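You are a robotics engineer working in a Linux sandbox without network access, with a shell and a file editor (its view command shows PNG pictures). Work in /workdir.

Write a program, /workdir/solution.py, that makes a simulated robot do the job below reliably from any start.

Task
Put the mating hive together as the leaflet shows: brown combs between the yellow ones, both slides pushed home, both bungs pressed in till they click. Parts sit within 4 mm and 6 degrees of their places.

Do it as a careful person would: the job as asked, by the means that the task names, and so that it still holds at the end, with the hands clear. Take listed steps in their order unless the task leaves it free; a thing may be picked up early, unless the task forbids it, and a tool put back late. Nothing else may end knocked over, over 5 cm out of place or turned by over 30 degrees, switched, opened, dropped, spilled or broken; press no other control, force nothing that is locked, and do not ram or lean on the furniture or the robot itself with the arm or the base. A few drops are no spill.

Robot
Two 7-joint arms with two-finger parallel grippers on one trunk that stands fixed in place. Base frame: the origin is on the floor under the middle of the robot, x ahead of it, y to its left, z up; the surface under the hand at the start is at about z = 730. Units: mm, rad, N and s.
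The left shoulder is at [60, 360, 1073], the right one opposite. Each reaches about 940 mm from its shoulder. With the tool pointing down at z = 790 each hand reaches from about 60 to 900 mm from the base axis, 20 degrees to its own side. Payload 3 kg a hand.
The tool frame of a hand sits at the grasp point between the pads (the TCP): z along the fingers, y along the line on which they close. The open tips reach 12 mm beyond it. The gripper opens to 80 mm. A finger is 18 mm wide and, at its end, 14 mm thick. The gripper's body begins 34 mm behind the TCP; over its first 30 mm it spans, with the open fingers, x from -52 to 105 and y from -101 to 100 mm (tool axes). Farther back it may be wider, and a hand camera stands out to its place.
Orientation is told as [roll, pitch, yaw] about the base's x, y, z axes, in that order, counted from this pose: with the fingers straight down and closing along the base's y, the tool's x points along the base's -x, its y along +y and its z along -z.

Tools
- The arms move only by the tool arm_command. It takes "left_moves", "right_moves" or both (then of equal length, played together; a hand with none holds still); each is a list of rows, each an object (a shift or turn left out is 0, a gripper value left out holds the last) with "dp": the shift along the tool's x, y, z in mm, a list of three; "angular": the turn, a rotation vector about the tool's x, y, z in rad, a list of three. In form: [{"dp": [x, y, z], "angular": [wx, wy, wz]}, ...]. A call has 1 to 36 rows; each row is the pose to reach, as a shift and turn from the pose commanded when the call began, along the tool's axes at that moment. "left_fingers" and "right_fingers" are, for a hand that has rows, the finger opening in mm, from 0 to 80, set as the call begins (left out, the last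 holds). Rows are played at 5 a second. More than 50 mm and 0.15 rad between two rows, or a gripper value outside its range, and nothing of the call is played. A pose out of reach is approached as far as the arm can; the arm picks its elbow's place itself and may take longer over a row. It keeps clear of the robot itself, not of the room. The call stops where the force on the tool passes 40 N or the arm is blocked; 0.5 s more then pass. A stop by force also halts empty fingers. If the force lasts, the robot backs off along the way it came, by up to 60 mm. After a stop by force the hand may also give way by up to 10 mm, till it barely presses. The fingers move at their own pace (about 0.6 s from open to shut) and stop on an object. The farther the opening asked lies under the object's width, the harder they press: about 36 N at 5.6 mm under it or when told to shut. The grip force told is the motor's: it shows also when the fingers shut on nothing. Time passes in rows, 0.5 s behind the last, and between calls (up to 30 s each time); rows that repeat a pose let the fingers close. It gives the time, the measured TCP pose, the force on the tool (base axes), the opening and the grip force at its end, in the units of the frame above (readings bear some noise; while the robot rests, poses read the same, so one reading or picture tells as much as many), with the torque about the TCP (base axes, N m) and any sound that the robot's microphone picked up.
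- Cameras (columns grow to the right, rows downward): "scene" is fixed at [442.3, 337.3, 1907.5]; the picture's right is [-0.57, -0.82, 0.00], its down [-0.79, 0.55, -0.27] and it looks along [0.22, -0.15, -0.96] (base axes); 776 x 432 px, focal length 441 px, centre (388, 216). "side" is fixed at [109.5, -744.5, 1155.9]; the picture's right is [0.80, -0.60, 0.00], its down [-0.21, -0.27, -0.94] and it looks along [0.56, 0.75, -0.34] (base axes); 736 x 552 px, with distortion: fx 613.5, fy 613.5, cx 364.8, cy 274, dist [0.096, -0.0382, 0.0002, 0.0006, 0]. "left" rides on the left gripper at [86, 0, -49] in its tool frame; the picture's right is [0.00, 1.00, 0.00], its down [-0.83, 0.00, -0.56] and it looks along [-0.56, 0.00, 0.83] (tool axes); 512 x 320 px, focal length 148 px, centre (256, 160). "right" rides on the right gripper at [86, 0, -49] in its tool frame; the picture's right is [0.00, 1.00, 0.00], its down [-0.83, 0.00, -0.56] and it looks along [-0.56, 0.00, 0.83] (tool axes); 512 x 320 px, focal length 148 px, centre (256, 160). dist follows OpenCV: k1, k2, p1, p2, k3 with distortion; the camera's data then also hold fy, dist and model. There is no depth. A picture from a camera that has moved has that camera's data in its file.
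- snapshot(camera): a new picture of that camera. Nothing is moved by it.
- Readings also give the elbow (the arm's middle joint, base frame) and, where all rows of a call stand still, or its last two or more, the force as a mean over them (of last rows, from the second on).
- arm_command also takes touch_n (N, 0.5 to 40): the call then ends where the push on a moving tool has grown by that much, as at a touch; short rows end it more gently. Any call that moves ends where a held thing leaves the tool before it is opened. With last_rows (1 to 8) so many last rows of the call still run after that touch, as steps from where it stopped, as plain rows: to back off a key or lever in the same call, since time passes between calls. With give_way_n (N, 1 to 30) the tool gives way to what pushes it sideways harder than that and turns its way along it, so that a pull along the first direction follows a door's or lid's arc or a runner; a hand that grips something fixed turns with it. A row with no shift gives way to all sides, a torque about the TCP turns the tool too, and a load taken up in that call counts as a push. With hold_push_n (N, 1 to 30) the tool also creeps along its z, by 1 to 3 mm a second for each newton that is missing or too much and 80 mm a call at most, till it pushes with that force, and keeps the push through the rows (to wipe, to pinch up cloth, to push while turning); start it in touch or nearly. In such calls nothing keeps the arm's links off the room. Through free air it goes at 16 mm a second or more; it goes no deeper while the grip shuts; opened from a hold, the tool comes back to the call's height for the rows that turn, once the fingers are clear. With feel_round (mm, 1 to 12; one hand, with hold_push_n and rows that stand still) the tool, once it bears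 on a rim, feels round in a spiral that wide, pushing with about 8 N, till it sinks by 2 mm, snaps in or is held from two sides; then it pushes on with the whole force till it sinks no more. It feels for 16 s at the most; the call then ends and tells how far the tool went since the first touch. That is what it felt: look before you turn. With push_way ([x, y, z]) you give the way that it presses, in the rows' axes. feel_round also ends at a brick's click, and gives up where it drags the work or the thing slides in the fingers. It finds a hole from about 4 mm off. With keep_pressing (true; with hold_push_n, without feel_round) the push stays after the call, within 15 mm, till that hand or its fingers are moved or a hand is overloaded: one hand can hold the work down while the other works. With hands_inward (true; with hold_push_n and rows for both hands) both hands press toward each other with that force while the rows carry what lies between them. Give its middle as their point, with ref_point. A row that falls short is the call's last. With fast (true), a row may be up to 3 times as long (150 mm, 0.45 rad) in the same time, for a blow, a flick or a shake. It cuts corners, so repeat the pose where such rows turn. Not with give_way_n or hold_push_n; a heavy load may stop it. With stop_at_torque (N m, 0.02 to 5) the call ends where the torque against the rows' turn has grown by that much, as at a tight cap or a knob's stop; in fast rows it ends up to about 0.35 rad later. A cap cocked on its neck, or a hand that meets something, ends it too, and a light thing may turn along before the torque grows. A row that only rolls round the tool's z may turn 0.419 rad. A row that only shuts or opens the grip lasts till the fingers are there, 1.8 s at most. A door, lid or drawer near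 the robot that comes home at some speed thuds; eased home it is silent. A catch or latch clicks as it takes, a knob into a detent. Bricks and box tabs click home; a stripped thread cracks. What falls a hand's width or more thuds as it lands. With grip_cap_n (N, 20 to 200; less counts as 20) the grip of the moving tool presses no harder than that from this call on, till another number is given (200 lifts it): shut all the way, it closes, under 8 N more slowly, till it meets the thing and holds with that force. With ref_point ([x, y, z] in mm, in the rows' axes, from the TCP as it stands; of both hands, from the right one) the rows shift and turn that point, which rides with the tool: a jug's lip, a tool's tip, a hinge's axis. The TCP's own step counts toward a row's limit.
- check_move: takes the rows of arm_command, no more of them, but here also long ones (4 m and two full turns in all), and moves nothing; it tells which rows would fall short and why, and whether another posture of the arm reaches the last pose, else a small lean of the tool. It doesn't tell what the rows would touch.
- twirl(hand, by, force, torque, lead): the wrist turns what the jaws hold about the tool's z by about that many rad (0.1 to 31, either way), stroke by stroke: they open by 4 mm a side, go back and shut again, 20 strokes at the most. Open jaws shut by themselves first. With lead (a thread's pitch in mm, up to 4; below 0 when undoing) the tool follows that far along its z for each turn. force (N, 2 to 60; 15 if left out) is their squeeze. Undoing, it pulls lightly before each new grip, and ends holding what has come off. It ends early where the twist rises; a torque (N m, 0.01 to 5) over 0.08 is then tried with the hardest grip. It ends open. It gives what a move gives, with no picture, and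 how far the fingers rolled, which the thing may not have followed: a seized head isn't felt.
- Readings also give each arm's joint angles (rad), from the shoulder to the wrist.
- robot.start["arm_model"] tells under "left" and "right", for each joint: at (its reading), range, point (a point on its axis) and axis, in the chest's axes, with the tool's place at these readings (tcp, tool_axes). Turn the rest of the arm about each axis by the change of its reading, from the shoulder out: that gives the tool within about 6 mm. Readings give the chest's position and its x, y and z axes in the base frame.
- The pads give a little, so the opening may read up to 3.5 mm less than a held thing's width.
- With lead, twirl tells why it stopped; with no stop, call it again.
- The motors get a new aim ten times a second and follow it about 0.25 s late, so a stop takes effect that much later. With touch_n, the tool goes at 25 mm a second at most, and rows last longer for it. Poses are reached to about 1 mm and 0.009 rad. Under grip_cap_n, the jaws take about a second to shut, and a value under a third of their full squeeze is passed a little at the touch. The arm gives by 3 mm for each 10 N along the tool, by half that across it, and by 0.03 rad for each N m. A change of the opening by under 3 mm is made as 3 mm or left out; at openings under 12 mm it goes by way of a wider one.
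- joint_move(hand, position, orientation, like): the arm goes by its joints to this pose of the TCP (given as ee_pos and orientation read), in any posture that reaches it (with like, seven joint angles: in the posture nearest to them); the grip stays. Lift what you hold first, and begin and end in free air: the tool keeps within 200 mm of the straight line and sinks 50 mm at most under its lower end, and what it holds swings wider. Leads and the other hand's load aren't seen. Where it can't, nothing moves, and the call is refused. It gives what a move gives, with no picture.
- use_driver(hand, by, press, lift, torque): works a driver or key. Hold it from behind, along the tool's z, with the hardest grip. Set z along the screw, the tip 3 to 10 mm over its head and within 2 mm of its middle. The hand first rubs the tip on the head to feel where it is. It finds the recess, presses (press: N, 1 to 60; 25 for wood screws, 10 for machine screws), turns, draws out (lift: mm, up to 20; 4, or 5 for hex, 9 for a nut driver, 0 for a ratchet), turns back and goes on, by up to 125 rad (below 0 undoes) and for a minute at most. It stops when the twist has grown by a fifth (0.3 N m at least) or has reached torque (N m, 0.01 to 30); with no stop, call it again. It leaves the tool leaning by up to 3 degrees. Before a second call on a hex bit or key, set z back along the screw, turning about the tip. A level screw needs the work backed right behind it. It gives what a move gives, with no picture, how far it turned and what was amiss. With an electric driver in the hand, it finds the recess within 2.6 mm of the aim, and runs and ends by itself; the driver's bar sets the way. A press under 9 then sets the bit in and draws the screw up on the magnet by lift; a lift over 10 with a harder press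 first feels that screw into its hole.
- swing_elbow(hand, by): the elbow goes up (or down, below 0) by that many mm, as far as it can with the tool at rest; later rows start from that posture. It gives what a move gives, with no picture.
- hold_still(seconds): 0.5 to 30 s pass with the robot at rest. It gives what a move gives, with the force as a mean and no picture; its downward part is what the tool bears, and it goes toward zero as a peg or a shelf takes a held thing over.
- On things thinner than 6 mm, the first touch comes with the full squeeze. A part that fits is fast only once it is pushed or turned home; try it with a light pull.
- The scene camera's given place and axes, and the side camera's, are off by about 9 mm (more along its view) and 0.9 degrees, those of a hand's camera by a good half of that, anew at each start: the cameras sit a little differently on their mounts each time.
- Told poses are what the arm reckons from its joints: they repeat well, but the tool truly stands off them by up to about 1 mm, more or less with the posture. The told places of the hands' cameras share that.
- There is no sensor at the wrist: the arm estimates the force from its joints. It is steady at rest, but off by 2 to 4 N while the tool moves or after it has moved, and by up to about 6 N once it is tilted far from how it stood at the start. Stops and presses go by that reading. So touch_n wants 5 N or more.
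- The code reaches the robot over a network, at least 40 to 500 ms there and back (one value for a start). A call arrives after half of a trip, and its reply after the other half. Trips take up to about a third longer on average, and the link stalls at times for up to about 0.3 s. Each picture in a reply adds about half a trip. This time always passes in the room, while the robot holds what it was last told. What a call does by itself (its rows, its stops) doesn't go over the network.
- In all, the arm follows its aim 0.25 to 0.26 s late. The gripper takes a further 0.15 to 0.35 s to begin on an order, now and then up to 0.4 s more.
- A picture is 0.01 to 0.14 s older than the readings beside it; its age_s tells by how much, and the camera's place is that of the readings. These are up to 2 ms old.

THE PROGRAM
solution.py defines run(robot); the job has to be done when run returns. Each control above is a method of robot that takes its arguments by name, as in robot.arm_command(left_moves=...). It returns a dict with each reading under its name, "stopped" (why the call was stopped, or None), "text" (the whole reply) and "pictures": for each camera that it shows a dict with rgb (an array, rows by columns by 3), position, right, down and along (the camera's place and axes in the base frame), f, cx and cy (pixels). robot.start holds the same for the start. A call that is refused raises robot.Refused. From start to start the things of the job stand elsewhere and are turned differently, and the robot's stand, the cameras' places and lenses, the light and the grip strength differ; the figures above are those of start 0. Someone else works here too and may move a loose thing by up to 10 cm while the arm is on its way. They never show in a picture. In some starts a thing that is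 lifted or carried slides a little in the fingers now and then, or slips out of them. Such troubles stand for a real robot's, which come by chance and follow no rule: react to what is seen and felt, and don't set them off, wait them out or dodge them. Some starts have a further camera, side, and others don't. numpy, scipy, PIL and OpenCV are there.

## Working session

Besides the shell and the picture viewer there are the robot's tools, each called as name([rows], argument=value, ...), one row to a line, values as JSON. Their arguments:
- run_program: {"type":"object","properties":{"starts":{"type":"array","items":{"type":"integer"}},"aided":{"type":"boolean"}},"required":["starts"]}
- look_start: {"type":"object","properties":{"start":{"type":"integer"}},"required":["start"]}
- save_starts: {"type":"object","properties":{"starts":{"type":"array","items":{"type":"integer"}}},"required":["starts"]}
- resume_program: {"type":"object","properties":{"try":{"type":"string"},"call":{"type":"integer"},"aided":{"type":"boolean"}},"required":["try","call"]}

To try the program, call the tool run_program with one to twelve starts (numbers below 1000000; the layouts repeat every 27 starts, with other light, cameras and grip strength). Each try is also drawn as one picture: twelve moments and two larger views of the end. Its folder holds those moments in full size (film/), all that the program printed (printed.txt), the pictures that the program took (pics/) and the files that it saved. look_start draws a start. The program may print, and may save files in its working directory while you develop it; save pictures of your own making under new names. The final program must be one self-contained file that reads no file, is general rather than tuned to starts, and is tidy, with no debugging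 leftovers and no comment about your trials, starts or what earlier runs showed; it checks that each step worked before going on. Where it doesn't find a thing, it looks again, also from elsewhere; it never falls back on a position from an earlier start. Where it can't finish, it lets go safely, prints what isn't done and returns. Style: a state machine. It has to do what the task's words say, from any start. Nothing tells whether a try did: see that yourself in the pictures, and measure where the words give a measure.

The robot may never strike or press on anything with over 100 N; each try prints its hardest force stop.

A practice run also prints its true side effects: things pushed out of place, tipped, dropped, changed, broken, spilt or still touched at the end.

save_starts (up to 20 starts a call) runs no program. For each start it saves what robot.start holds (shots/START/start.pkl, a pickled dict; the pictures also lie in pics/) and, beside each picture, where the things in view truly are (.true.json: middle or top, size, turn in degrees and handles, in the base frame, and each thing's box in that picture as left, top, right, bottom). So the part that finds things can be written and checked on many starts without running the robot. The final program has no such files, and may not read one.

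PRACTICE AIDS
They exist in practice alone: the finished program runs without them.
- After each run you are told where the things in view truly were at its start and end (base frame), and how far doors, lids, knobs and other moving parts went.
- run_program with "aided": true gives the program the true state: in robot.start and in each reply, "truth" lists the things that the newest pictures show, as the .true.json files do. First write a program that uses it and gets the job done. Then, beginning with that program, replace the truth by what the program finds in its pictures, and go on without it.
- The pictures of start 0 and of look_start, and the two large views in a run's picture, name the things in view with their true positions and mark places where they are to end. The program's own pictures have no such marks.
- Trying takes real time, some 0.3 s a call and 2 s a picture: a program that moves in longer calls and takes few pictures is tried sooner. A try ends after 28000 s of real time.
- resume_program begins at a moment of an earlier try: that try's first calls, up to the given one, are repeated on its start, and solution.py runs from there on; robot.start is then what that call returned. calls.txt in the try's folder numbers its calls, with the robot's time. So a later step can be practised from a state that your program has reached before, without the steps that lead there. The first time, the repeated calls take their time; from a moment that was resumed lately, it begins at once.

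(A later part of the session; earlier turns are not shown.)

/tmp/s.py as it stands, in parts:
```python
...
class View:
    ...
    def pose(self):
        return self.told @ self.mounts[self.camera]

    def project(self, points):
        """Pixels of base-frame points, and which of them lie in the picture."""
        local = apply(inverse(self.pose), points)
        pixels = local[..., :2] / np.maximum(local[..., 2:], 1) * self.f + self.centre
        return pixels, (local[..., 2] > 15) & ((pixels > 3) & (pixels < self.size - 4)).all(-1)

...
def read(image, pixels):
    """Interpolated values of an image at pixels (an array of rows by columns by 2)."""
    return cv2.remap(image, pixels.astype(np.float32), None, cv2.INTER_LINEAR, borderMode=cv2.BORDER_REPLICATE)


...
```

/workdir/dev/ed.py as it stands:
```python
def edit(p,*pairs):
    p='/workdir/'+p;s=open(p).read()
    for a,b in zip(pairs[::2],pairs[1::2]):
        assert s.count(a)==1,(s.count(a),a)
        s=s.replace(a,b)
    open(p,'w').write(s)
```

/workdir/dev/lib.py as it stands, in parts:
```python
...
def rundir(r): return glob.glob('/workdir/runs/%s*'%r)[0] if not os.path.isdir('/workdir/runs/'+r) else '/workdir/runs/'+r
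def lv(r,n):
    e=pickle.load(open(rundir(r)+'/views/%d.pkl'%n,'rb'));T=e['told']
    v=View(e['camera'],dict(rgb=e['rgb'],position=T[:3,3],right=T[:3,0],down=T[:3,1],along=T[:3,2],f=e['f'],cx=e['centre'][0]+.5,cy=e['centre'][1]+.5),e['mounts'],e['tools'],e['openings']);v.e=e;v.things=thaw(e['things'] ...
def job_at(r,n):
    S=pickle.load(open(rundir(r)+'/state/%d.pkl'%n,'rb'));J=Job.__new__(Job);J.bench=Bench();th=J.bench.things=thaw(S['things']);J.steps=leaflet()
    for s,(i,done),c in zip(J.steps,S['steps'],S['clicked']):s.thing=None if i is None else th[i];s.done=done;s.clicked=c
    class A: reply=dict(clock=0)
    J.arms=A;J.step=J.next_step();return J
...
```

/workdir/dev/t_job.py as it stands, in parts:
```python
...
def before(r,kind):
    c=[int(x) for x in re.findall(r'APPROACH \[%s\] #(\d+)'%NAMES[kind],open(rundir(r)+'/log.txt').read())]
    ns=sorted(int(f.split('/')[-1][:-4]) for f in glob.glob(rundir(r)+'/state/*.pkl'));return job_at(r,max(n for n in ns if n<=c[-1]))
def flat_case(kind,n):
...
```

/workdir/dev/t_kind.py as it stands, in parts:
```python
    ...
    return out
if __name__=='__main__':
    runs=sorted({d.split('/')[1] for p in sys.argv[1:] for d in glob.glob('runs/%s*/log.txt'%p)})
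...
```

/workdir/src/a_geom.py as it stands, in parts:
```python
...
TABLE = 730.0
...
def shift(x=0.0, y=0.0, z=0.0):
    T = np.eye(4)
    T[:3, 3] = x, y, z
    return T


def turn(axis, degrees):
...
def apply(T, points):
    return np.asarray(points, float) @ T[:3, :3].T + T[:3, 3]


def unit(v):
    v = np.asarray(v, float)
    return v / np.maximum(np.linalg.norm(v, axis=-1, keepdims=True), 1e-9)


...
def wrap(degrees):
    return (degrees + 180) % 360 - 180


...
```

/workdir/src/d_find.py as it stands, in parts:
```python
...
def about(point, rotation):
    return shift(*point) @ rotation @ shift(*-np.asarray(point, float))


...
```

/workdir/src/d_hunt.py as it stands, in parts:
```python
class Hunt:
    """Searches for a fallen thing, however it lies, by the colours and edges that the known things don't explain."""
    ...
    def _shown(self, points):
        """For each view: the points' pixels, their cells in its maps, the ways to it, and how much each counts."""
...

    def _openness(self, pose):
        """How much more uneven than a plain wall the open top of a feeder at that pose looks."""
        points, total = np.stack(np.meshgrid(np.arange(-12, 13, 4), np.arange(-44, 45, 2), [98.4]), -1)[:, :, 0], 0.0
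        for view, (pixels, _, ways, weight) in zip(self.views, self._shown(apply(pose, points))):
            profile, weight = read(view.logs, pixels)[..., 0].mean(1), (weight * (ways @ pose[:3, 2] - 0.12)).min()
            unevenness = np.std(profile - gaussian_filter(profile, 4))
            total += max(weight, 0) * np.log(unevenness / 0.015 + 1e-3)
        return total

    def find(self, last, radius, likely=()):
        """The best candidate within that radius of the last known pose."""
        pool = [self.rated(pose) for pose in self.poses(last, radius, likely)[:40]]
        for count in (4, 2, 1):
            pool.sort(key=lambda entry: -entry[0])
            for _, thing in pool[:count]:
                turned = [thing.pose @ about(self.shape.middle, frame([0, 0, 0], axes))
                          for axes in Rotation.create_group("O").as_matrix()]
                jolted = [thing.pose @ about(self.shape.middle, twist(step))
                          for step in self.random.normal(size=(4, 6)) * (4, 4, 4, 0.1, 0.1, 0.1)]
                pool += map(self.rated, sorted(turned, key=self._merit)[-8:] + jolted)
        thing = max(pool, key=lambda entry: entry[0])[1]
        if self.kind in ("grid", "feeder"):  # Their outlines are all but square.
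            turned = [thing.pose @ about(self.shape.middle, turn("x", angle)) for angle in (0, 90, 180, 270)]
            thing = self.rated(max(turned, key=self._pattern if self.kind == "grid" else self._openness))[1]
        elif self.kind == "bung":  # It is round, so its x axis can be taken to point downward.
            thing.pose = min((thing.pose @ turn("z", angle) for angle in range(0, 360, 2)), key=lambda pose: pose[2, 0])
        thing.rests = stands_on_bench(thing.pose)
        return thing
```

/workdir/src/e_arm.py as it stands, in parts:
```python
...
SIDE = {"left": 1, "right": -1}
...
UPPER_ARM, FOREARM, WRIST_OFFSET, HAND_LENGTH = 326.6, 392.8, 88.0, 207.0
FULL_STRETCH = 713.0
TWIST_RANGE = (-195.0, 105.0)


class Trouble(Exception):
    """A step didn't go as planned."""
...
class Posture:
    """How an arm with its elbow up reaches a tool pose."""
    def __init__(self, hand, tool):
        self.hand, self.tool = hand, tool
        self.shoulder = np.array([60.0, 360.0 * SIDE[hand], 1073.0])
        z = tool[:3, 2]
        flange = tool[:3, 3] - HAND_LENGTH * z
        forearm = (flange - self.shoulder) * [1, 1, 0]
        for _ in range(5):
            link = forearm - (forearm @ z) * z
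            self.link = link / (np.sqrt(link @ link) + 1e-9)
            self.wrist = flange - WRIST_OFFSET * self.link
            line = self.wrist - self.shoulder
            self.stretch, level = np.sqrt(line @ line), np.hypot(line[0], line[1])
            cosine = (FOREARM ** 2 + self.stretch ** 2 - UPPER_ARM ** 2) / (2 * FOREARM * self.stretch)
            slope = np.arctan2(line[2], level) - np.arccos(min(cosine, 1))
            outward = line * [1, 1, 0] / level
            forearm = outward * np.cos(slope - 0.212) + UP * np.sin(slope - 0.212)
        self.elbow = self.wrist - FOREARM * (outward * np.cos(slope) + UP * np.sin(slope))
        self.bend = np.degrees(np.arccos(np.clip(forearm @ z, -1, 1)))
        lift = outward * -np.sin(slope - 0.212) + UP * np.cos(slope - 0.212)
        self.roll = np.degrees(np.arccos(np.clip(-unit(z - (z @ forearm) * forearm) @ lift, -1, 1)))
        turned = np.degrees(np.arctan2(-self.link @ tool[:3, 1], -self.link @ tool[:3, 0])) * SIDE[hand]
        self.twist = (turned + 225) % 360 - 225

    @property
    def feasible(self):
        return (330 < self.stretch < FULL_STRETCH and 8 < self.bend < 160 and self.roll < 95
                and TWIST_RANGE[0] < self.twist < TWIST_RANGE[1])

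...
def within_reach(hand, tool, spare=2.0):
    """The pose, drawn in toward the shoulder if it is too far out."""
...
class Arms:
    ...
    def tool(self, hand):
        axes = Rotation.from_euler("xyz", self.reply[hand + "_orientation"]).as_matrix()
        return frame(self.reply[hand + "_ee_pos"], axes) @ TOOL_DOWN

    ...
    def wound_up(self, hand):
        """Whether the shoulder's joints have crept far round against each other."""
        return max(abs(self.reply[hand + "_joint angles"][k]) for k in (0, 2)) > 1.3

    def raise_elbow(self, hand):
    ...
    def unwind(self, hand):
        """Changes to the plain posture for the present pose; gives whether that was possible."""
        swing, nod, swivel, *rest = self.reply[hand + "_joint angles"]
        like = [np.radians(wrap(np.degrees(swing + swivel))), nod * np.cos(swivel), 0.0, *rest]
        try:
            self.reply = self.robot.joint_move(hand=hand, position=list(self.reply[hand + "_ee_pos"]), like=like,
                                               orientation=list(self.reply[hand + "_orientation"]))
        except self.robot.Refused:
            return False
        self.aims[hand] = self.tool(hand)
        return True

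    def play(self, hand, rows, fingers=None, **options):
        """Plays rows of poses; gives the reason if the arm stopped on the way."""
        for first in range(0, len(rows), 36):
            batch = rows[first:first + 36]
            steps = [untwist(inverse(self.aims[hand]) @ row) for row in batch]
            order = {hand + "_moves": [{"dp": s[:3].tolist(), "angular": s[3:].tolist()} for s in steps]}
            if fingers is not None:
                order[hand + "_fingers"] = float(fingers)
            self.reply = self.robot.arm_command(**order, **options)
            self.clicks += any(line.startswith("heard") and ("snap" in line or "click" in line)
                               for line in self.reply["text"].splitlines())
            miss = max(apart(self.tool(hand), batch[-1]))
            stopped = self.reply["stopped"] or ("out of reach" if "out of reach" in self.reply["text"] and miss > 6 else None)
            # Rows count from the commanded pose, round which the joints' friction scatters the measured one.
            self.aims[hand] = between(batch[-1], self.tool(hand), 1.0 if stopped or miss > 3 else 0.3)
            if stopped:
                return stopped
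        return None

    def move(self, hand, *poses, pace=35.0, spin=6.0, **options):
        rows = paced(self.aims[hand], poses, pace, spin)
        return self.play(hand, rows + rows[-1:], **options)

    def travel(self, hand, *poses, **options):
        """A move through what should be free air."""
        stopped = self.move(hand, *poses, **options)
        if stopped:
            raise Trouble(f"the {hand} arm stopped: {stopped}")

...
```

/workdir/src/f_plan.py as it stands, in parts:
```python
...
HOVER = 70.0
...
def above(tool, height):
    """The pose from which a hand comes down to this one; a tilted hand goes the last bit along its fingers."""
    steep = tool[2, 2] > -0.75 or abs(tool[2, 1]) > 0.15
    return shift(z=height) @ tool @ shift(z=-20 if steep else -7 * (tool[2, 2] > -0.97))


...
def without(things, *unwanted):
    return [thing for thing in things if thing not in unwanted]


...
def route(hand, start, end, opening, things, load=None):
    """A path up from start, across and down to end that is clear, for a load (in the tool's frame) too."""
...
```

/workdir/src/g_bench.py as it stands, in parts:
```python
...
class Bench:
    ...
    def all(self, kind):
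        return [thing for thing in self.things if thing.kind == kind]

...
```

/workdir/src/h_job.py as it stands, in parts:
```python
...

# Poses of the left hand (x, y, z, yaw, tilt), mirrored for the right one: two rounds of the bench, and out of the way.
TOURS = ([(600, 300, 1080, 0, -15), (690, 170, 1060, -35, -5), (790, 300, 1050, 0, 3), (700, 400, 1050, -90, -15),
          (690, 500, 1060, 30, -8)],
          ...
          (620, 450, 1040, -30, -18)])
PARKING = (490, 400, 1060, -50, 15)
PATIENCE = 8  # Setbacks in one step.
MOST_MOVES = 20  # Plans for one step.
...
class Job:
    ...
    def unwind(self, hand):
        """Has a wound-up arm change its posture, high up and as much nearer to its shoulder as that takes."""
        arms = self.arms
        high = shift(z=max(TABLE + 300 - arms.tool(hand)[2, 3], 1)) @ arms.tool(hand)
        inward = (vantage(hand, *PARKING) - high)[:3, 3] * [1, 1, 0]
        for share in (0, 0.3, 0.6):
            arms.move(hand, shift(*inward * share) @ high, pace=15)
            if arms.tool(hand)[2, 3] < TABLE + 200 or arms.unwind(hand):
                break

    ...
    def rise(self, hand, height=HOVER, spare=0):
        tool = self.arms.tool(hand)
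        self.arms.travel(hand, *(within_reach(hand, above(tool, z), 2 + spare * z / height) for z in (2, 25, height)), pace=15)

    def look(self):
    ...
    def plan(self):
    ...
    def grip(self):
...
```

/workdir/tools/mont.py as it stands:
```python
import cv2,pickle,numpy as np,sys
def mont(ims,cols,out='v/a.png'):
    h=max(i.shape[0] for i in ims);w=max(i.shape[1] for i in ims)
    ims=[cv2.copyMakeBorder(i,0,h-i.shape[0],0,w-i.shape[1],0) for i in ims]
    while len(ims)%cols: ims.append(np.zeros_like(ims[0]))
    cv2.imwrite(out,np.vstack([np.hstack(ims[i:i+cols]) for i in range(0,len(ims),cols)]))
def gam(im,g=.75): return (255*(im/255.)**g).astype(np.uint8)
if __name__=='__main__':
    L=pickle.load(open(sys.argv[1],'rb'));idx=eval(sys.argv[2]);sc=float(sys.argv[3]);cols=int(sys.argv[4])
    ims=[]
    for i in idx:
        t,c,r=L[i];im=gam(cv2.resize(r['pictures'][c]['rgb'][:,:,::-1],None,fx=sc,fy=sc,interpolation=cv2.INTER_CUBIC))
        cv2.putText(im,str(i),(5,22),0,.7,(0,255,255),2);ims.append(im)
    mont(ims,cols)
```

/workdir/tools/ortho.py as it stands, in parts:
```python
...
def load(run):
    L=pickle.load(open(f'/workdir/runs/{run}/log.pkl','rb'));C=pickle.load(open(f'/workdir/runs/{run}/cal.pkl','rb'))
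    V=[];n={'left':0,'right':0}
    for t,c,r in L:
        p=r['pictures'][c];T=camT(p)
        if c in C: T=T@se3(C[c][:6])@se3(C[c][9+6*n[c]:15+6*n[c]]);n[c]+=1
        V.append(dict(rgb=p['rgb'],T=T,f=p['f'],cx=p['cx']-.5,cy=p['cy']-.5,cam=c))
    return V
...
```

```bash
cd /workdir && python - <<'E'
import pickle
st=pickle.load(open('shots/0/start.pkl','rb'))
m=st['arm_model']['right']
print(m.keys() if isinstance(m,dict) else m)
for k,v in m.items(): print(k,v)
E
cat dev/t_plan.py; ls dev
```

```text
dict_keys(['at', 'range', 'point', 'axis', 'slides', 'tcp', 'tool_axes'])
at [0.21991, 0.24749, 0.07627, 1.71496, -0.0192, 1.17932, 0.29967]
range [[-2.86234, 2.86234], [-1.72788, 1.72788], [-2.86234, 2.86234], [0.10472, 3.03687], [-2.86234, 2.86234], [-0.57596, 3.12414], [-3.64774, 2.07694]]
point [[60.0, -360.0, 0.0], [60.0, -360.0, 0.0], [135.5, -343.1, 306.4], [212.0, -319.6, 286.2], [581.5, -206.4, 216.2], [581.5, -206.4, 216.2], [665.6, -180.1, 109.3]]
axis [[0.0, 0.0, 1.0], [-0.2181, 0.9759, 0.0], [0.239, 0.0534, 0.9696], [-0.2897, 0.9569, 0.0187], [0.8829, 0.2747, -0.3809], [-0.2967, 0.955, 0.0009], [0.0004, 0.001, -1.0]]
slides [False, False, False, False, False, False, False]
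tcp [665.6, -180.0, 9.3]
tool_axes [[-1.0, -0.0015, -0.0004], [-0.0015, 1.0, 0.001], [0.0004, 0.001, -1.0]]
exec(open('/workdir/dev/lib.py').read())
def tilt(T): return round(np.degrees(np.arccos(min(-T[2,2],1)))*np.sign(-T[2,0]+1e-9))
def world(s):
    th=truth(s);K={t.kind:t for t in th}
    for t in th:
        if t.kind in('comb','foundation'):t.host=K['rack']
        elif t.kind=='grid' or (t.kind=='gate' and lean_of(t.pose)<6):t.host=K['block']
        elif t.kind!='gate':t.pose[2,3]=TABLE
        elif lean_of(t.pose)>60:t.pose[2,3]+=TABLE-apply(t.pose,t.shape.corners)[:,2].min()
    if os.path.exists('/workdir/dev/leaf.pkl'):
        L=pickle.load(open('/workdir/dev/leaf.pkl','rb'))[s];th.append(Thing('leaflet',L if 890<L[0,3]<1010 and s!=23 else on_table(950,400,-90)))
    return th,K
def simulate(s,noise=0):
    th,K=world(s);out=[];t0=time.time();B=K['body'];slow=0
    J=Job.__new__(Job);J.bench=Bench();J.bench.things=th;J.steps=leaflet();put=J.bench.relocate;J.step=J.steps[0];J.arms=type('A',(),dict(reply=dict(clock=0)));state=State.CHOOSE
    for k in range(70):
        if state is State.CHOOSE:J.step=J.next_step()
        st=J.step
        if st is None:break
        t1=time.time()
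        try:state=J.plan()
        except Trouble:
            out.append('FAIL-'+st.kind);break
        slow=max(slow,time.time()-t1)
        if state is State.CHOOSE:continue
        tr=J.move;t=tr.thing;state=State.PLAN
        if isinstance(tr,Push):
            T=t.host.pose@tr.poke;ef=effort(tr.hand,T)
            (t.kind=='floor' or ef>.5) and out.append('P%s%d%s'%(tr.hand[0],tilt(T),'' if ef<.5 else '~%.1f'%ef));t.pose=st.place().at();st.done=True;state=State.CHOOSE
        elif isinstance(tr,Pull):
            al=apply(inverse(t.pose),tr.point)[0];t.pose=towed(t,tr.point,tr.way)[-1];out.append('pull%d@%d(%d,%d)'%(tilt(tr.press),al,*tr.way[:2]))
        elif tr.track:
            out.append('B[%s]%s(%d,%d,%d)'%(st.kind[:2],tr.hand[0],*tr.place.pose[:2,3],yaw_of(tr.place.pose)));put(B,tr.place.pose)
        elif tr.place.settled is not tr.place.pose:out.append('flip%s'%tr.hand[0]);t.pose=tr.place.settled;t.host=None
        elif not tr.place.host:out.append('relay[%s]%s(%d,%d)'%(t.kind[:2],tr.hand[0],*tr.place.pose[:2,3]));t.pose=tr.place.pose;t.host=None
        else:
            a=t.pose@tr.grip.pose;b=tr.place.at(tr.place.way[0])@tr.grip.pose;e=tr.place.at(tr.place.way[-1])@tr.grip.pose
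            r=route(tr.hand,a,b,tr.grip.width,without(th,t),Thing(t.kind,inverse(tr.grip.pose)));ef=effort(tr.hand,a,b,e)
            (st.kind in('gate','roof') or ef>.5 or not r) and out.append('%s%s%d%s%s'%(st.kind[:2],tr.hand[0].upper(),tilt(e),'' if ef<.5 else '~%.1f'%ef,'' if r else 'NOROUTE'))
            put(t,tr.place.at(tr.place.way[-1] if t.kind=='floor' else 0*UP));t.host=tr.place.host;st.thing=t;st.done=t.kind not in POKES;state=State.CHOOSE
    print(s,' '.join(out),'%ds/%d'%(time.time()-t0,slow),flush=True)
if len(sys.argv)>1:
    for s in eval(sys.argv[1]):simulate(s)
base0.py
cal.py
cal2.py
calruns.pkl
cases.py
cases2.py
col.py
col2.py
dbg.py
dbg2.py
dims.py
drops.py
e1.py
e2.py
e3.py
e4.py
ed.py
env.py
episodes.pkl
episodes.py
fitdims.py
good.pkl
hist.py
leaf.pkl
leaf.py
lg
lib.py
m1.py
p1.py
p2.py
p3.py
p4.py
p5.py
par
refine.py
rel.py
sd
show.py
slips.py
sm
sv.py
t_all.py
t_body.py
t_bung.py
t_crown.py
t_e.py
t_find.py
t_flat.py
t_fr.py
t_held.py
t_held2.py
t_held3.py
t_hunt.py
t_job.py
t_kind.py
t_none.py
t_open.py
t_pl.py
t_plan.py
t_pres.py
t_resc.py
t_st.py
t_sv.py
t_watch.py
t_watch2.py
t_why.py
tf
th
tj
tk
top.py
tp
tr
x1.py
x2.py
x3.py
x4.py
x5.py
x6.py
x7.py
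x8.py
x9.py
xb.py
```

```bash
cd /workdir && cat > /tmp/t.py <<'E'
exec(open('/workdir/dev/lib.py').read())
r='046_start252'
v=lv(r,242);start=v.tools['right']
J=job_at(r,243);f=J.bench.all('feeder')[0]
J.plan();m=J.move
end=above(m.thing.pose@m.grip.taking,HOVER)
for T in [start]+route(m.hand,start,end,78,J.bench.standing):
    p=Posture(m.hand,T);print(T[:3,3].round(),T[:3,2].round(2),'bend %.0f roll %.0f twist %.0f stretch %.0f'%(p.bend,p.roll,p.twist,p.stretch),p.feasible)
E
python /tmp/t.py
```

```text
[585.   1. 880.] [ 0.59  0.01 -0.81] bend 19 roll 82 twist -84 stretch 494 True
[585.   1. 907.] [ 0.59  0.01 -0.81] bend 19 roll 75 twist -88 stretch 490 True
[584.   1. 907.] [ 0.59  0.   -0.81] bend 20 roll 74 twist -83 stretch 490 True
[582.   1. 907.] [ 0.58 -0.01 -0.81] bend 21 roll 73 twist -78 stretch 490 True
[581.   1. 907.] [ 0.58 -0.02 -0.81] bend 21 roll 71 twist -73 stretch 490 True
[580.   1. 907.] [ 0.58 -0.03 -0.81] bend 22 roll 70 twist -68 stretch 491 True
[579.   1. 907.] [ 0.58 -0.04 -0.82] bend 23 roll 69 twist -64 stretch 491 True
[578.   1. 907.] [ 0.57 -0.05 -0.82] bend 24 roll 68 twist -59 stretch 491 True
[576.   1. 907.] [ 0.57 -0.06 -0.82] bend 24 roll 68 twist -54 stretch 491 True
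[575.   1. 907.] [ 0.57 -0.07 -0.82] bend 25 roll 67 twist -49 stretch 491 True
[574.   1. 907.] [ 0.57 -0.08 -0.82] bend 26 roll 66 twist -44 stretch 491 True
[573.   1. 907.] [ 0.56 -0.09 -0.82] bend 26 roll 65 twist -39 stretch 491 True
[572.   1. 907.] [ 0.56 -0.1  -0.82] bend 27 roll 65 twist -34 stretch 492 True
[571.   1. 907.] [ 0.56 -0.11 -0.82] bend 28 roll 64 twist -30 stretch 492 True
[569.   0. 907.] [ 0.56 -0.12 -0.82] bend 29 roll 63 twist -25 stretch 492 True
[568.   0. 907.] [ 0.55 -0.13 -0.82] bend 30 roll 63 twist -20 stretch 492 True
[567.   0. 907.] [ 0.55 -0.14 -0.82] bend 30 roll 62 twist -15 stretch 493 True
[566.   0. 907.] [ 0.55 -0.15 -0.82] bend 31 roll 61 twist -10 stretch 493 True
[565.   0. 907.] [ 0.54 -0.16 -0.82] bend 32 roll 61 twist -5 stretch 493 True
[564.   0. 907.] [ 0.54 -0.17 -0.82] bend 33 roll 60 twist -0 stretch 494 True
[562.   0. 907.] [ 0.54 -0.18 -0.83] bend 33 roll 60 twist 5 stretch 494 True
[561.   0. 907.] [ 0.53 -0.19 -0.83] bend 34 roll 59 twist 9 stretch 495 True
[560.   0. 907.] [ 0.53 -0.2  -0.83] bend 35 roll 59 twist 14 stretch 495 True
[559.   0. 907.] [ 0.53 -0.2  -0.82] bend 36 roll 58 twist 19 stretch 496 True
[558.   0. 907.] [ 0.52 -0.21 -0.82] bend 36 roll 58 twist 24 stretch 496 True
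[557.   0. 907.] [ 0.52 -0.22 -0.82] bend 37 roll 57 twist 29 stretch 497 True
[555.   0. 907.] [ 0.52 -0.23 -0.82] bend 38 roll 57 twist 34 stretch 497 True
[554.   0. 907.] [ 0.51 -0.24 -0.82] bend 39 roll 56 twist 39 stretch 498 True
[553.   0. 907.] [ 0.51 -0.25 -0.82] bend 39 roll 56 twist 43 stretch 499 True
[552.   0. 907.] [ 0.51 -0.26 -0.82] bend 40 roll 55 twist 48 stretch 499 True
[551.   0. 907.] [ 0.5  -0.27 -0.82] bend 41 roll 55 twist 53 stretch 500 True
[549.   0. 907.] [ 0.5  -0.28 -0.82] bend 42 roll 54 twist 58 stretch 501 True
[548.   0. 907.] [ 0.49 -0.29 -0.82] bend 43 roll 54 twist 63 stretch 501 True
[547.   0. 907.] [ 0.49 -0.3  -0.82] bend 43 roll 54 twist 68 stretch 502 True
[546.   0. 907.] [ 0.49 -0.31 -0.82] bend 44 roll 53 twist 73 stretch 503 True
[545.   0. 907.] [ 0.48 -0.32 -0.82] bend 45 roll 53 twist 77 stretch 504 True
[544.   0. 907.] [ 0.48 -0.33 -0.82] bend 46 roll 52 twist 82 stretch 505 True
[542.   0. 907.] [ 0.47 -0.34 -0.81] bend 46 roll 52 twist 87 stretch 506 True
[542.   0. 907.] [ 0.47 -0.34 -0.81] bend 46 roll 52 twist 87 stretch 506 True
```

```bash
cd /workdir && cp -r src src_bak_8 && python - <<'E'
exec(open('dev/ed.py').read())
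edit('src/e_arm.py',
'''FULL_STRETCH = 713.0
TWIST_RANGE = (-195.0, 105.0)
''','''FULL_STRETCH = 713.0
TWIST_RANGE = (-195.0, 105.0)
PARKING = (490, 400, 1060, -50, 15)  # Where the left hand waits (x, y, z, yaw, tilt); mirrored for the right one.
''',
'''        self.twist = (turned + 225) % 360 - 225
''','''        self.twist = (turned + 225) % 360 - 225
        waiting = (PARKING[0], -PARKING[1] * SIDE[hand])
        self.room = min(np.hypot(*(point[:2] - waiting)) for point in (tool[:3, 3], flange, self.wrist))
''',
'''self.bend < 160 and self.roll < 95
''','''self.bend < 160 and self.roll < 95 and self.room > 250
''',
'''        """Whether the shoulder's joints have crept far round against each other."""
        return max(abs(self.reply[hand + "_joint angles"][k]) for k in (0, 2)) > 1.3
''','''        """Whether the shoulder's joints have crept far round against each other, or the wrist has turned over."""
        swing, _, swivel, _, roll, *_ = self.reply[hand + "_joint angles"]
        return max(abs(swing), abs(swivel)) > 1.3 or abs(roll) > 2.2
''',
'''        swing, nod, swivel, *rest = self.reply[hand + "_joint angles"]
        like = [np.radians(wrap(np.degrees(swing + swivel))), nod * np.cos(swivel), 0.0, *rest]
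''','''        swing, nod, swivel, elbow, _, bend, _ = self.reply[hand + "_joint angles"]
        heading, spin = np.radians([wrap(np.degrees(swing + swivel)), Posture(hand, self.tool(hand)).twist])
        like = [heading, nod * np.cos(swivel), 0.0, elbow, 0.0, max(bend, 0.5), spin]
''')
edit('src/h_job.py',
'''# Poses of the left hand (x, y, z, yaw, tilt), mirrored for the right one: two rounds of the bench, and out of the way.
''','''# Two rounds of the bench, as poses of the left hand (x, y, z, yaw, tilt); mirrored for the right one.
''',
'''PARKING = (490, 400, 1060, -50, 15)
''','',
'''        for share in (0, 0.3, 0.6):
            arms.move(hand, shift(*inward * share) @ high, pace=15)
''','''        for _ in range(10):  # With a joint at its end, the arm climbs only bit by bit.
            if arms.tool(hand)[2, 3] > TABLE + 230 or arms.move(hand, high, pace=15) != OUT_OF_REACH:
                break
        for share in (0, 0.3, 0.6):
            arms.move(hand, shift(*inward * share) @ high, pace=15)
''',
'''        tool = self.arms.tool(hand)
        self.arms.travel(hand, *(within_reach(hand, above(tool, z), 2 + spare * z / height) for z in (2, 25, height)), pace=15)
''','''        arms, tool = self.arms, self.arms.tool(hand)
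        path = [within_reach(hand, above(tool, z), 2 + spare * z / height) for z in (2, 25, height)]
        stopped = arms.move(hand, *path, pace=15)
        if stopped == OUT_OF_REACH and arms.wound_up(hand):
            self.unwind(hand)
        elif stopped:
            raise Trouble(f"the {hand} hand can't rise: {stopped}")
''')
edit('src/e_arm.py',
'''            stopped = self.reply["stopped"] or ("out of reach" if "out of reach" in self.reply["text"] and miss > 6 else None)
''','''            stopped = self.reply["stopped"] or (OUT_OF_REACH if OUT_OF_REACH in self.reply["text"] and miss > 6 else None)
''',
'''mirrored for the right one.
''','''mirrored for the right one.
OUT_OF_REACH = "out of reach"
''')
E
./mk2 "dict(calls=1400, sb=12, clock=3200, resume=('runs/046_start252',243), stop='brown comb 2')"; dev/tp
```

```text
0 flR22~1.0 Pl28 gaL15 B[gr]l(760,10,-80) roR-20 4s/1
1 B[fl]l(834,19,-115) B[fl]l(810,20,-95) flR22~0.7 Pr28 gaL25 B[gr]l(770,10,-80) roR10~1.0 7s/1
2 B[fl]l(870,-10,180) B[fl]r(830,-10,-95) relay[fl]l(601,0) flR22~1.1 Pr28 B[ga]r(820,0,-90) gaL5 B[gr]r(730,-10,-90) pull36@0(-54,25) roR10 47s/18
3 B[fl]l(891,44,180) B[fl]l(899,18,-140) B[fl]r(830,-10,-90) flL22~0.9 Pl16 flipr gaL55~0.7 B[gr]r(730,-10,-90) pull-24@0(-18,8) roR-30 11s/1
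4 flR22~0.7 Pr28 gaL5~1.2 B[gr]l(730,30,-95) roR10~0.7 4s/1
5 B[fl]r(860,-100,-65) B[fl]r(820,-80,-90) Pl28 flipr gaL55~0.7 B[gr]r(750,-90,-100) crL-10~0.7 roR-20~0.6 9s/2
6 flR22~0.9 Pr28 gaL25~0.9 B[gr]r(740,10,-100) roR10~0.7 4s/1
7 B[fl]l(890,30,180) B[fl]l(810,20,-100) flR22~0.5 Pr28 B[ga]l(810,30,-90) gaL15 B[gr]l(770,10,-80) pull-36@0(-72,-33) roR-30 12s/2
8 relay[fl]l(601,0) flR22~1.1 Pr28 B[ga]r(820,-20,-90) flipr gaL55 B[gr]r(740,-30,-95) roR-10~0.9 65s/57
9 Pl28 flipr gaL45 B[gr]r(730,-70,-90) pull-36@0(-72,33) roR0 11s/5
10 B[fl]l(860,26,-120) B[fl]r(820,30,-100) flR22~0.6 Pr28 B[ga]l(830,-10,-85) gaL25 B[gr]r(790,0,-85) coL10~0.5 roR-30~0.7 13s/4
11 B[fl]l(840,30,-105) flR22~0.5 Pr28 B[ga]r(840,-10,-90) gaL45~0.9 B[gr]l(730,20,-90) roR-30~1.3 11s/4
12 flL22~0.6 Pl28 B[ga]r(850,-80,-80) relay[ga]r(556,19) flipr gaL55 B[gr]r(710,-50,-85) roR-20 61s/50
13 Pr28 flipr gaL35~0.9 B[gr]l(730,70,-90) pull24@0(-90,-42) roR10 15s/7
14 Pr28 B[ga]l(820,60,-90) relay[ga]l(556,19) flipr gaL55 B[gr]l(730,10,-90) pull24@-70(-64,-76) roR-30 68s/52
15 flL22~0.9 Pl16 B[ga]r(850,-50,-85) flipr gaL45 B[gr]r(750,-60,-85) roR-10 54s/47
16 flR22~1.3 Pr16 gaL15 B[gr]l(740,0,-95) pull-36@0(-25,30) roR-30 5s/1
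17 B[fl]l(890,10,175) B[fl]l(889,10,-135) B[fl]r(820,0,-90) flL22~1.3 Pl16 B[ga]r(810,20,-95) relay[ga]r(570,33) flipr gaL55~0.9 B[gr]l(750,-30,-95) pull-24@-69(-36,16) roR-30 88s/68
18 flR22~1.1 Pr16 relay[ga]l(571,-32) gaL55 B[gr]l(730,-10,-90) pull-36@0(-80,0) roR10 10s/5
19 flL22~1.0 Pl16 flipr gaL35 B[gr]r(730,10,-90) pull36@0(-36,16) roR-30 7s/1
20 flL22~2.0 Pl28 flipr gaL45 B[gr]l(730,-10,-90) pull36@0(-90,-42) roR10~0.7 14s/7
21 flR22~0.8 Pl28 B[ga]l(840,-10,-85) gaL-70~0.9 B[gr]l(730,-30,-90) pull36@0(-38,-45) roR-20~0.6 12s/5
22 flR22~1.3 Pl28 relay[ga]r(556,19) flipr gaL55 B[gr]l(730,-10,-90) pull24@0(-20,0) roR-30~0.5 12s/5
23 flR22~0.7 Pr28 relay[ga]r(622,18) gaL35~0.9 B[gr]l(730,70,-90) pull-36@-69(-100,0) roR-30 14s/9
24 flR22~0.8 Pr28 B[ga]l(830,-10,-85) gaL25 B[gr]r(730,-20,-90) roR-30~0.7 7s/3
25 flR22~1.1 Pl28 gaL25 B[gr]l(730,-10,-90) pull-36@0(-72,33) roR10 10s/5
26 B[fl]r(850,-20,-90) flL22~0.7 Pl16 B[ga]r(840,-20,-80) gaL15 B[gr]l(780,-30,-105) buR15~0.9 pull24@70(-108,-50) roR10 23s/11
```

resume_program(try="046_start252", call=242, aided=true)

```text
start 252: the program ran to its end; ended at 921 s after 122 calls; force stops 0; side effects: none; picture: runs/047_start252/film.png
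truly, at the start (base frame, mm): hive body middle [797.0, -114.0, 792.0], turned -91.0 degrees; floor slide middle [620.0, -109.0, 740.0], turned -87.0 degrees; entrance slide middle [643.0, -290.0, 772.0], turned -96.0 degrees; queen grid middle [637.0, -354.0, 788.0], turned -96.0 degrees; syrup feeder middle [597.0, -441.0, 779.0], turned -104.0 degrees; foundation frame middle [631.0, 213.0, 794.0], turned -79.0 degrees; comb frame middle [608.0, 331.0, 794.0], turned -79.0 degrees; comb frame middle [624.0, 252.0, 794.0], turned -79.0 degrees; comb frame middle [639.0, 174.0, 794.0], turned -79.0 degrees; foundation frame middle [616.0, 291.0, 794.0], turned -79.0 degrees; crown board middle [800.0, 263.0, 743.0], turned -89.0 degrees; hive roof middle [905.0, -436.0, 775.0], turned -90.0 degrees; cork bung middle [599.0, -559.0, 741.0], turned -66.0 degrees; cork bung middle [758.0, -546.0, 741.0], turned -24.0 degrees; frame rack middle [624.0, 252.0, 783.0], turned -79.0 degrees; slotted block middle [640.0, -327.0, 743.0], turned -96.0 degrees
truly, at the end (base frame, mm): hive body middle [731.0, -54.0, 792.0], turned -90.0 degrees; floor slide middle [709.0, -72.0, 748.0], turned -90.0 degrees; entrance slide middle [732.0, 79.0, 785.0], turned -90.0 degrees; queen grid middle [731.0, -132.0, 800.0], turned -90.0 degrees; syrup feeder middle [731.0, -169.0, 797.0], turned 90.0 degrees; foundation frame middle [631.0, 213.0, 794.0], turned -79.0 degrees; comb frame middle [608.0, 331.0, 794.0], turned -79.0 degrees; comb frame middle [624.0, 252.0, 794.0], turned -79.0 degrees; comb frame middle [639.0, 174.0, 794.0], turned -79.0 degrees; foundation frame middle [616.0, 291.0, 794.0], turned -79.0 degrees; crown board middle [800.0, 263.0, 743.0], turned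 -89.0 degrees; hive roof middle [905.0, -436.0, 775.0], turned -90.0 degrees; cork bung middle [599.0, -559.0, 741.0], turned -66.0 degrees; cork bung middle [758.0, -546.0, 741.0], turned -24.0 degrees; slotted block middle [640.0, -326.0, 743.0], turned -96.0 degrees; frame rack middle [624.0, 252.0, 783.0], turned -79.0 degrees
```

```bash
cd /workdir && dev/lg 047 243 70; grep -c . runs/047*/log.txt; grep NOTE runs/047*/log.txt
```

```text
CHOOSE [floor slide] #243 0s cpu1
PLAN [feeder] #243 0s cpu1
   plan feeder right (639.3 -5.8 781.1 y90.6 l90.0) -> (590.0 -200.0 730.0 y0.0 l0.0) grip [  0. -40.  87.] cant 20 tilt 60
APPROACH [feeder] #243 0s cpu3
     #244 632s r 34r {fingers: 78.0} [573.1, -1.1, 906.6] F[-0.6, -1.1, -0.5] op78.5 [right hand out of reach, approached as far as the arm can: row 10 (row 10: joint 5, 6 at its end (1 is at the shou
feeder: the right arm stopped: out of reach
RECOVER [feeder] #244 632s cpu3
   TRUE [(feeder, [592.0, -8.0, 779.0], -93.0, 180)]
     #246 633s r 9r  [563.0, -1.6, 924.8] F[-0.7, 0.2, -0.6] op78.5 [right hand out of reach, approached as far as the arm can: row 3 (row 3: joint 5, 6 at its end (1 is at the shoulder); short by 8.0
     #247 634s r 11r  [562.0, -3.0, 937.1] F[-1.6, 0.1, -1.7] op78.5 [right hand out of reach, approached as far as the arm can: row 3 (row 3: joint 5, 6 at its end (1 is at the shoulder); short by 14
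     #248 636s r 10r  [561.5, -4.5, 948.9] F[-1.9, 0.1, -2.7] op78.5 [right hand out of reach, approached as far as the arm can: row 3 (row 3: joint 5, 6 at its end (1 is at the shoulder); short by 15
     #249 637s r 9r  [560.8, -5.6, 956.0] F[-1.0, -0.2, -2.7] op78.5 [right hand out of reach, approached as far as the arm can: row 2 (row 2: joint 5, 6 at its end (1 is at the shoulder); short by 7.
     #250 638s r 8r  [561.1, -5.5, 961.4] F[-0.7, -0.5, -2.6] op78.5 [right hand out of reach, approached as far as the arm can: row 2 (row 2: joint 5, 6 at its end (1 is at the shoulder); short by 10
     #251 639s r 8r  [561.0, -6.6, 966.0] F[-1.3, -0.2, -2.7] op78.5 [right hand out of reach, approached as far as the arm can: row 2 (row 2: joint 5, 6 at its end (1 is at the shoulder); short by 9.
     #252 NOTE joint_move [1.417, 0.29, -0.82, 2.241, -0.799, 0.274, -1.0] None
     #253 647s r 8r  [561.0, -6.1, 1029.6] F[0.2, -0.8, -2.5] op78.5  
     #254 NOTE joint_move [1.426, 0.129, -0.799, 2.217, -0.791, 0.436, -1.089] None
CHOOSE [feeder] #254 648s cpu3
PLAN [feeder] #254 648s cpu3
   plan feeder right (639.3 -5.8 781.1 y90.6 l90.0) -> (590.0 -200.0 730.0 y0.0 l0.0) grip [  0. -40.  87.] cant 20 tilt 60
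APPROACH [feeder] #254 648s cpu5
     #255 657s r 30r {fingers: 78.0} [541.9, 0.3, 907.6] F[-1.7, 0.3, -0.6] op78.5  
     #256 660s r 12r  [541.7, 0.5, 1030.4] F[-0.6, -0.6, -1.1] op78.5  
     #257 661s r 2r  [541.7, 0.4, 1030.2] F[-0.8, -0.8, -1.3] op78.5  
     #258 NOTE joint_move [1.312, 0.197, -0.557, 2.037, -0.654, 0.923, 1.257] None
     #259 664s r 7r {fingers: 78.0} [541.8, 0.4, 907.3] F[-0.9, -0.5, 1.3] op78.5  
   see v[260, 261] feeder m0.46 w0.39 n387 g1.2 d[ 0.1  0.7 -0. ] 0.3deg err[-1.8  2.5  2.1] yaw90/-93 tilt180
GRIP [feeder] #261 664s cpu5
     #262 668s r 6r  [542.6, 1.1, 865.4] F[-0.9, -1.1, 0.9] op78.5  
   see v[263] feeder m0.32 w0.16 n247 g0.8 d[0. 0. 0.] 0.0deg err[-1.8  2.5  2.1] yaw90/-93 tilt180
feeder: the feeder isnt where it was
RECOVER [feeder] #263 668s cpu5
   TRUE [(feeder, [592.0, -8.0, 779.0], -93.0, 180)]
     #265 671s r 9r  [533.3, 7.9, 952.2] F[-1.2, -0.7, -0.9] op78.5  
SEARCH [feeder] #265 671s cpu5
   miss floor out 0.0 aside 0.0 deg 0.0 True
   miss gate out -0.0 aside 0.0 deg 0.0 True
   miss grid out 0.0 aside 0.0 deg 0.0 True
   found feeder (638.9 -9.6 781.0 y86.2 l90.0) m0.69 w0.58 err[-2.2  1.7  2. ] yaw86/-93 tilt180
CHOOSE [feeder] #267 671s cpu6
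PLAN [feeder] #267 671s cpu6
   plan feeder right (638.9 -9.6 781.0 y86.2 l90.0) -> (590.0 -200.0 730.0 y0.0 l0.0) grip [  0. -40.  87.] cant -20 tilt 45
APPROACH [feeder] #267 671s cpu8
     #268 681s r 34r {fingers: 78.0} [538.7, 4.7, 903.9] F[-0.3, 0.0, 0.1] op78.5  
   see v[269, 270] feeder m0.68 w0.58 n260 g1.3 d[ 1.1 -0.4 -0. ] 0.0deg err[-1.1  1.2  2. ] yaw86/-93 tilt180
GRIP [feeder] #270 681s cpu8
     #271 684s r 6r  [539.4, 3.8, 862.1] F[-1.4, 0.4, 0.5] op78.5  
   see v[272] feeder m0.44 w0.43 n190 g0.8 d[ 0.5 -0.8 -0. ] 2.0deg err[-0.7  0.5  2. ] yaw84/-93 tilt180
     #273 689s r 20r {touch_n: 9} [553.2, -3.7, 820.9] F[-0.4, 0.3, 0.5] op78.5  
     #274 691s r 4r {fingers: 0.0} [553.5, -2.1, 825.6] F[-2.1, 0.4, 6.7] op47.2  
CARRY [feeder] #274 691s cpu8
     #275 693s r 8r  [553.4, -3.7, 843.2] F[-0.4, 0.0, -3.5] op47.2  
     #276 702s r 36r  [581.9, -230.6, 883.3] F[-1.8, -0.5, -3.5] op46.8  q-1.2,1.2
     #277 704s r 5r  [590.8, -245.0, 836.1] F[-1.9, 0.2, -2.7] op46.8  q-1.2,1.1
INSERT [feeder] #277 704s cpu8
   see v[278, 279] feeder(held) m0.28 w0.24 n206 g0.7 d[ 7.3 -0.9  6.9] 14.6deg err[-10.4   0.3  -5.5] yaw0/172 tilt90
     #280 710s r 7r {touch_n: 10} [588.8, -253.3, 823.9] F[-1.8, 0.5, -2.8] op46.8 [stopped in row 6 (right hand): TOUCH] q-1.3,1.1
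RELEASE [feeder] #280 710s cpu11
     #281 712s r 4r {fingers: 78.0} [588.9, -253.3, 825.0] F[-2.1, 0.8, -2.0] op77.8  q-1.3,1.1
     #282 714s r 8r  [588.9, -270.9, 881.0] F[-1.7, 0.3, -3.6] op77.8  q-1.4,1.3
CHECK [feeder] #282 714s cpu11
   see v[283, 284] feeder m0.33 w0.22 n299 g0.8 d[-0.  0.  0.] 0.0deg err[-17.  -12.   -1.8] yaw0/175 tilt89
feeder: the feeder isnt where it was
RECOVER [feeder] #284 714s cpu12
   TRUE [(feeder, [607.0, -188.0, 781.0], 175.0, 89)]
     #286 718s r 9r  [588.1, -288.3, 961.3] F[-0.6, 0.5, -2.7] op77.8  q-1.5,1.4
     #287 720s r 8r  [588.0, -288.6, 1030.5] F[-1.3, 0.1, -3.8] op77.8  q-1.5,1.6
     #288 NOTE joint_move [-0.567, 0.131, 0.419, 2.169, 1.018, 1.281, -2.241] None
SEARCH [feeder] #288 724s cpu12
   fallen v[292, 294, 296, 298] feeder (602.1 -236.2 779.2 y-5.2 l88.1) m0.75 w0.73 p1.24 err[-0.5  0.7 -0.2] yaw-5/175 tilt89 True
166
     #252 NOTE joint_move [1.417, 0.29, -0.82, 2.241, -0.799, 0.274, -1.0] None
     #254 NOTE joint_move [1.426, 0.129, -0.799, 2.217, -0.791, 0.436, -1.089] None
     #258 NOTE joint_move [1.312, 0.197, -0.557, 2.037, -0.654, 0.923, 1.257] None
     #288 NOTE joint_move [-0.567, 0.131, 0.419, 2.169, 1.018, 1.281, -2.241] None
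```

```bash
cd /workdir && cat > dev/t_open.py <<'E'
exec(open('/workdir/dev/lib.py').read())
EP=[('045_start250',227,None),('046_start251',173,None),('046_start252',201,None),('046_start253',185,None),('046_start253',246,None),('046_start254',179,None),('046_start258',168,None),('046_start262',141,None),('046_start267',154,None),('046_start267',217,None)]
def episode(r,n):
    V=[lv(r,n+2*k) for k in range(4)]
    st=min(int(os.path.basename(p)[:-4]) for p in glob.glob(rundir(r)+'/state/*.pkl') if int(os.path.basename(p)[:-4])>=n+6)
    th=job_at(r,st).bench.things;f=[t for t in th if t.kind=='feeder'][0]
    return V,th,f
if __name__=='__main__':
  rows=[]
  for r,n,_ in EP:
    try: V,th,f=episode(r,n)
    except Exception as e: print(r,n,e);continue
    H=Hunt('feeder',V,without(th,f))
    P=[f.pose@about(f.shape.middle,turn('x',a)) for a in (0,90,180,270)]
    print(len(rows),r,n,np.round([H._openness(p) for p in P],2))
    ims=[]
    for p in P:
        pts=apply(p,np.stack(np.meshgrid(np.linspace(-56,56,224),np.linspace(-27,27,100),[98.4]),-1)[:,:,0][...,[1,0,2]])
        v=max(V,key=lambda v:unit(v.pose[:3,3]-pts[50,112])@p[:3,2]);im=read(v.rgb,v.project(pts)[0])[:,:,::-1];im=np.clip(im/np.median(im)*150,0,255).astype('u1').copy()
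        cv2.putText(im,'%.2f'%(unit(v.pose[:3,3]-pts[50,112])@p[:3,2]),(2,12),0,.45,(0,0,255),1);ims.append(im)
    rows.append(np.hstack(ims))
  cv2.imwrite('/tmp/a.png',np.vstack(rows))
E
rm -f /tmp/a.png; python dev/t_open.py
```

```text
0 045_start250 227 [ 0.02 -0.01  0.05  0.08]
1 046_start251 173 [ 0.   -0.04 -0.14 -0.33]
2 046_start252 201 [-0.06 -0.53 -0.2   0.  ]
3 046_start253 185 [ 0.   -0.04 -0.04 -0.28]
4 046_start253 246 [ 0.    0.   -0.33 -0.14]
5 046_start254 179 [ 0.   -0.47  0.    0.  ]
6 046_start258 168 [ 0.    0.05 -0.08  0.  ]
7 046_start262 141 [ 0.57 -0.01 -0.23  0.  ]
8 046_start267 154 [ 0.1   0.   -0.14 -0.21]
9 046_start267 217 [ 0.01 -0.35 -0.02  0.  ]
```

View /tmp/a.png

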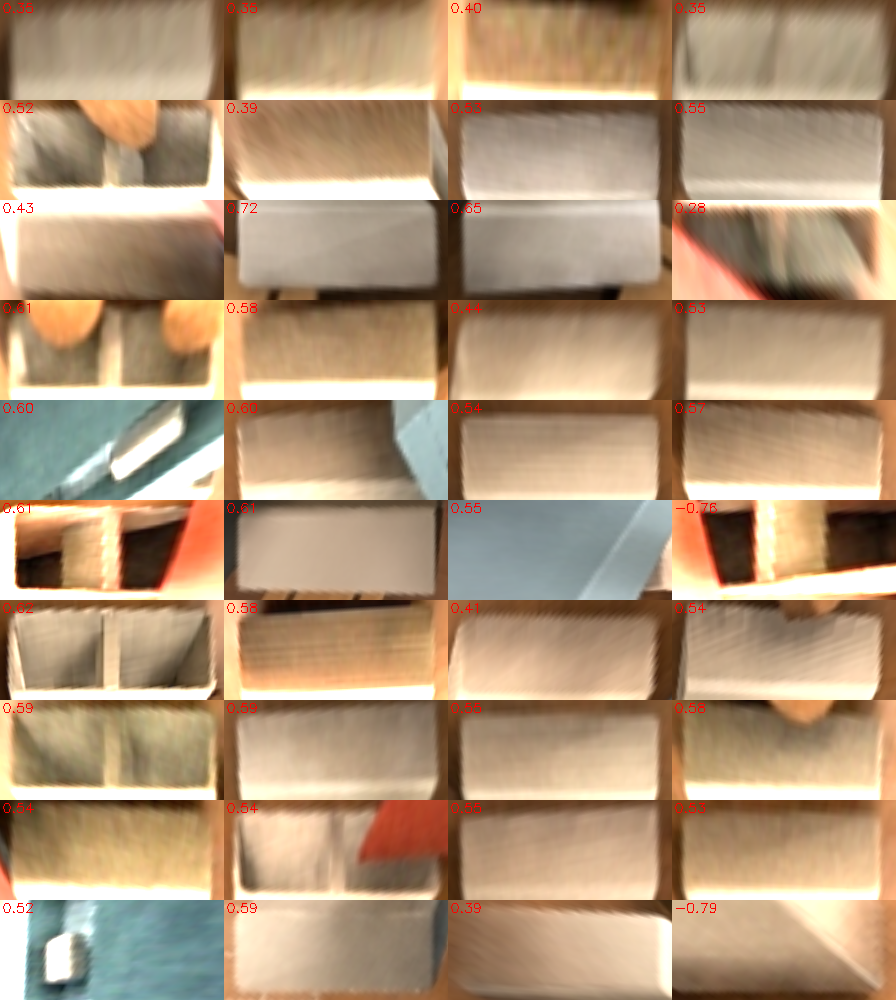

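```bash
cd /workdir && cat > /tmp/t.py <<'E'
exec(open('/workdir/dev/t_open.py').read().split("if __name__")[0])
TR=[3,0,3,0,0,0,0,0,1,0]
def op(self,pose,dbg=False):
    points=np.stack(np.meshgrid(np.arange(-16,17,4),np.arange(-15,16,1.5),[98.4]),-1)[:,:,0];out=[]
    for view,(pixels,_,ways,weight) in zip(self.views,self._shown(apply(pose,points))):
        rows=np.maximum(weight*(ways@pose[:3,2]-0.15),0).min(0)
        if rows.any():
            profile=np.average(read(view.logs,pixels)[...,0],1,rows)
            y=np.arange(len(profile));un=np.std(profile-np.polyval(np.polyfit(y,profile,1),y))
            out.append((round(float(rows.mean()),2),round(float(un),3)))
    return out
for k,(r,n,_) in enumerate(EP):
    V,th,f=episode(r,n);H=Hunt('feeder',V,without(th,f))
    P=[f.pose@about(f.shape.middle,turn('x',a)) for a in (0,90,180,270)]
    print(k,r,n)
    for i,p in enumerate(P): print('   ','*' if i==TR[k] else ' ',op(H,p))
E
python /tmp/t.py
```

```text
0 045_start250 227
      [(0.15, 0.011)]
      [(0.15, 0.015)]
      [(0.19, 0.024)]
    * [(0.15, 0.039)]
1 046_start251 173
    * [(0.2, 0.145), (0.08, 0.211)]
      [(0.22, 0.009)]
      [(0.38, 0.008)]
      [(0.39, 0.004)]
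2 046_start252 201
      [(0.27, 0.004)]
      [(0.56, 0.003), (0.01, 0.005)]
      [(0.5, 0.008)]
    * [(0.12, 0.086)]
3 046_start253 185
    * [(0.31, 0.231)]
      [(0.43, 0.01)]
      [(0.28, 0.018)]
      [(0.37, 0.005)]
4 046_start253 246
    * []
      [(0.44, 0.029)]
      [(0.39, 0.006)]
      [(0.42, 0.007)]
5 046_start254 179
    * [(0.43, 0.362)]
      [(0.4, 0.003), (0.4, 0.003), (0.33, 0.007), (0.44, 0.003)]
      []
      []
6 046_start258 168
    * [(0.46, 0.165)]
      [(0.43, 0.006)]
      [(0.25, 0.01)]
      [(0.02, 0.019), (0.38, 0.023)]
7 046_start262 141
    * [(0.43, 0.096)]
      [(0.43, 0.007)]
      [(0.4, 0.01)]
      [(0.24, 0.008)]
8 046_start267 154
      [(0.39, 0.009)]
    * [(0.26, 0.031)]
      [(0.39, 0.011)]
      [(0.38, 0.008)]
9 046_start267 217
    * [(0.01, 0.017)]
      [(0.4, 0.001), (0.41, 0.018), (0.42, 0.019), (0.4, 0.007)]
      [(0.21, 0.018), (0.19, 0.018)]
      []
```

```bash
cd /workdir && python - <<'E'
exec(open('dev/ed.py').read())
s=open('src/d_hunt.py').read()
a=s.index('    def _openness');b=s.index('    def find(')
s=s[:a]+'''    def _openness(self, pose):
        """How much more uneven than a plain wall the top of a feeder at that pose looks, across its handle."""
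        x, y = np.meshgrid(np.arange(-16, 17, 4), np.arange(-15, 16, 1.5))
        total = 0.0
        for view, (pixels, _, ways, weight) in zip(self.views, self._shown(apply(pose, np.dstack([x, y, 0 * x + 98.4])))):
            lines = np.maximum(weight * (ways @ pose[:3, 2] - 0.15), 0).min(0)
            if lines.any():
                profile = np.average(read(view.logs, pixels)[..., 0], 1, lines)
                unevenness = np.std(profile - np.polyval(np.polyfit(y[:, 0], profile, 1), y[:, 0]))
                total += lines.mean() * np.log(unevenness / 0.035 + 0.01)
        return total

'''+s[b:]
open('src/d_hunt.py','w').write(s)
E
python dev/t_open.py; cat src/*.py | awk 'length>130' ; ./mk2 "dict(calls=1400, sb=12, clock=3200)"
```

```text
0 045_start250 227 [-0.17 -0.12 -0.07  0.02]
1 046_start251 173 [ 0.43 -0.29 -0.55 -0.78]
2 046_start252 201 [-0.55 -1.39 -0.69  0.11]
3 046_start253 185 [ 0.58 -0.52 -0.19 -0.66]
4 046_start253 246 [ 0.   -0.08 -0.66 -0.63]
5 046_start254 179 [ 1.   -3.39  0.    0.  ]
6 046_start258 168 [ 0.71 -0.76 -0.3  -0.17]
7 046_start262 141 [ 0.44 -0.68 -0.5  -0.36]
8 046_start267 154 [-0.52 -0.03 -0.43 -0.53]
9 046_start267 217 [-0.01 -2.39 -0.26  0.  ]
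```

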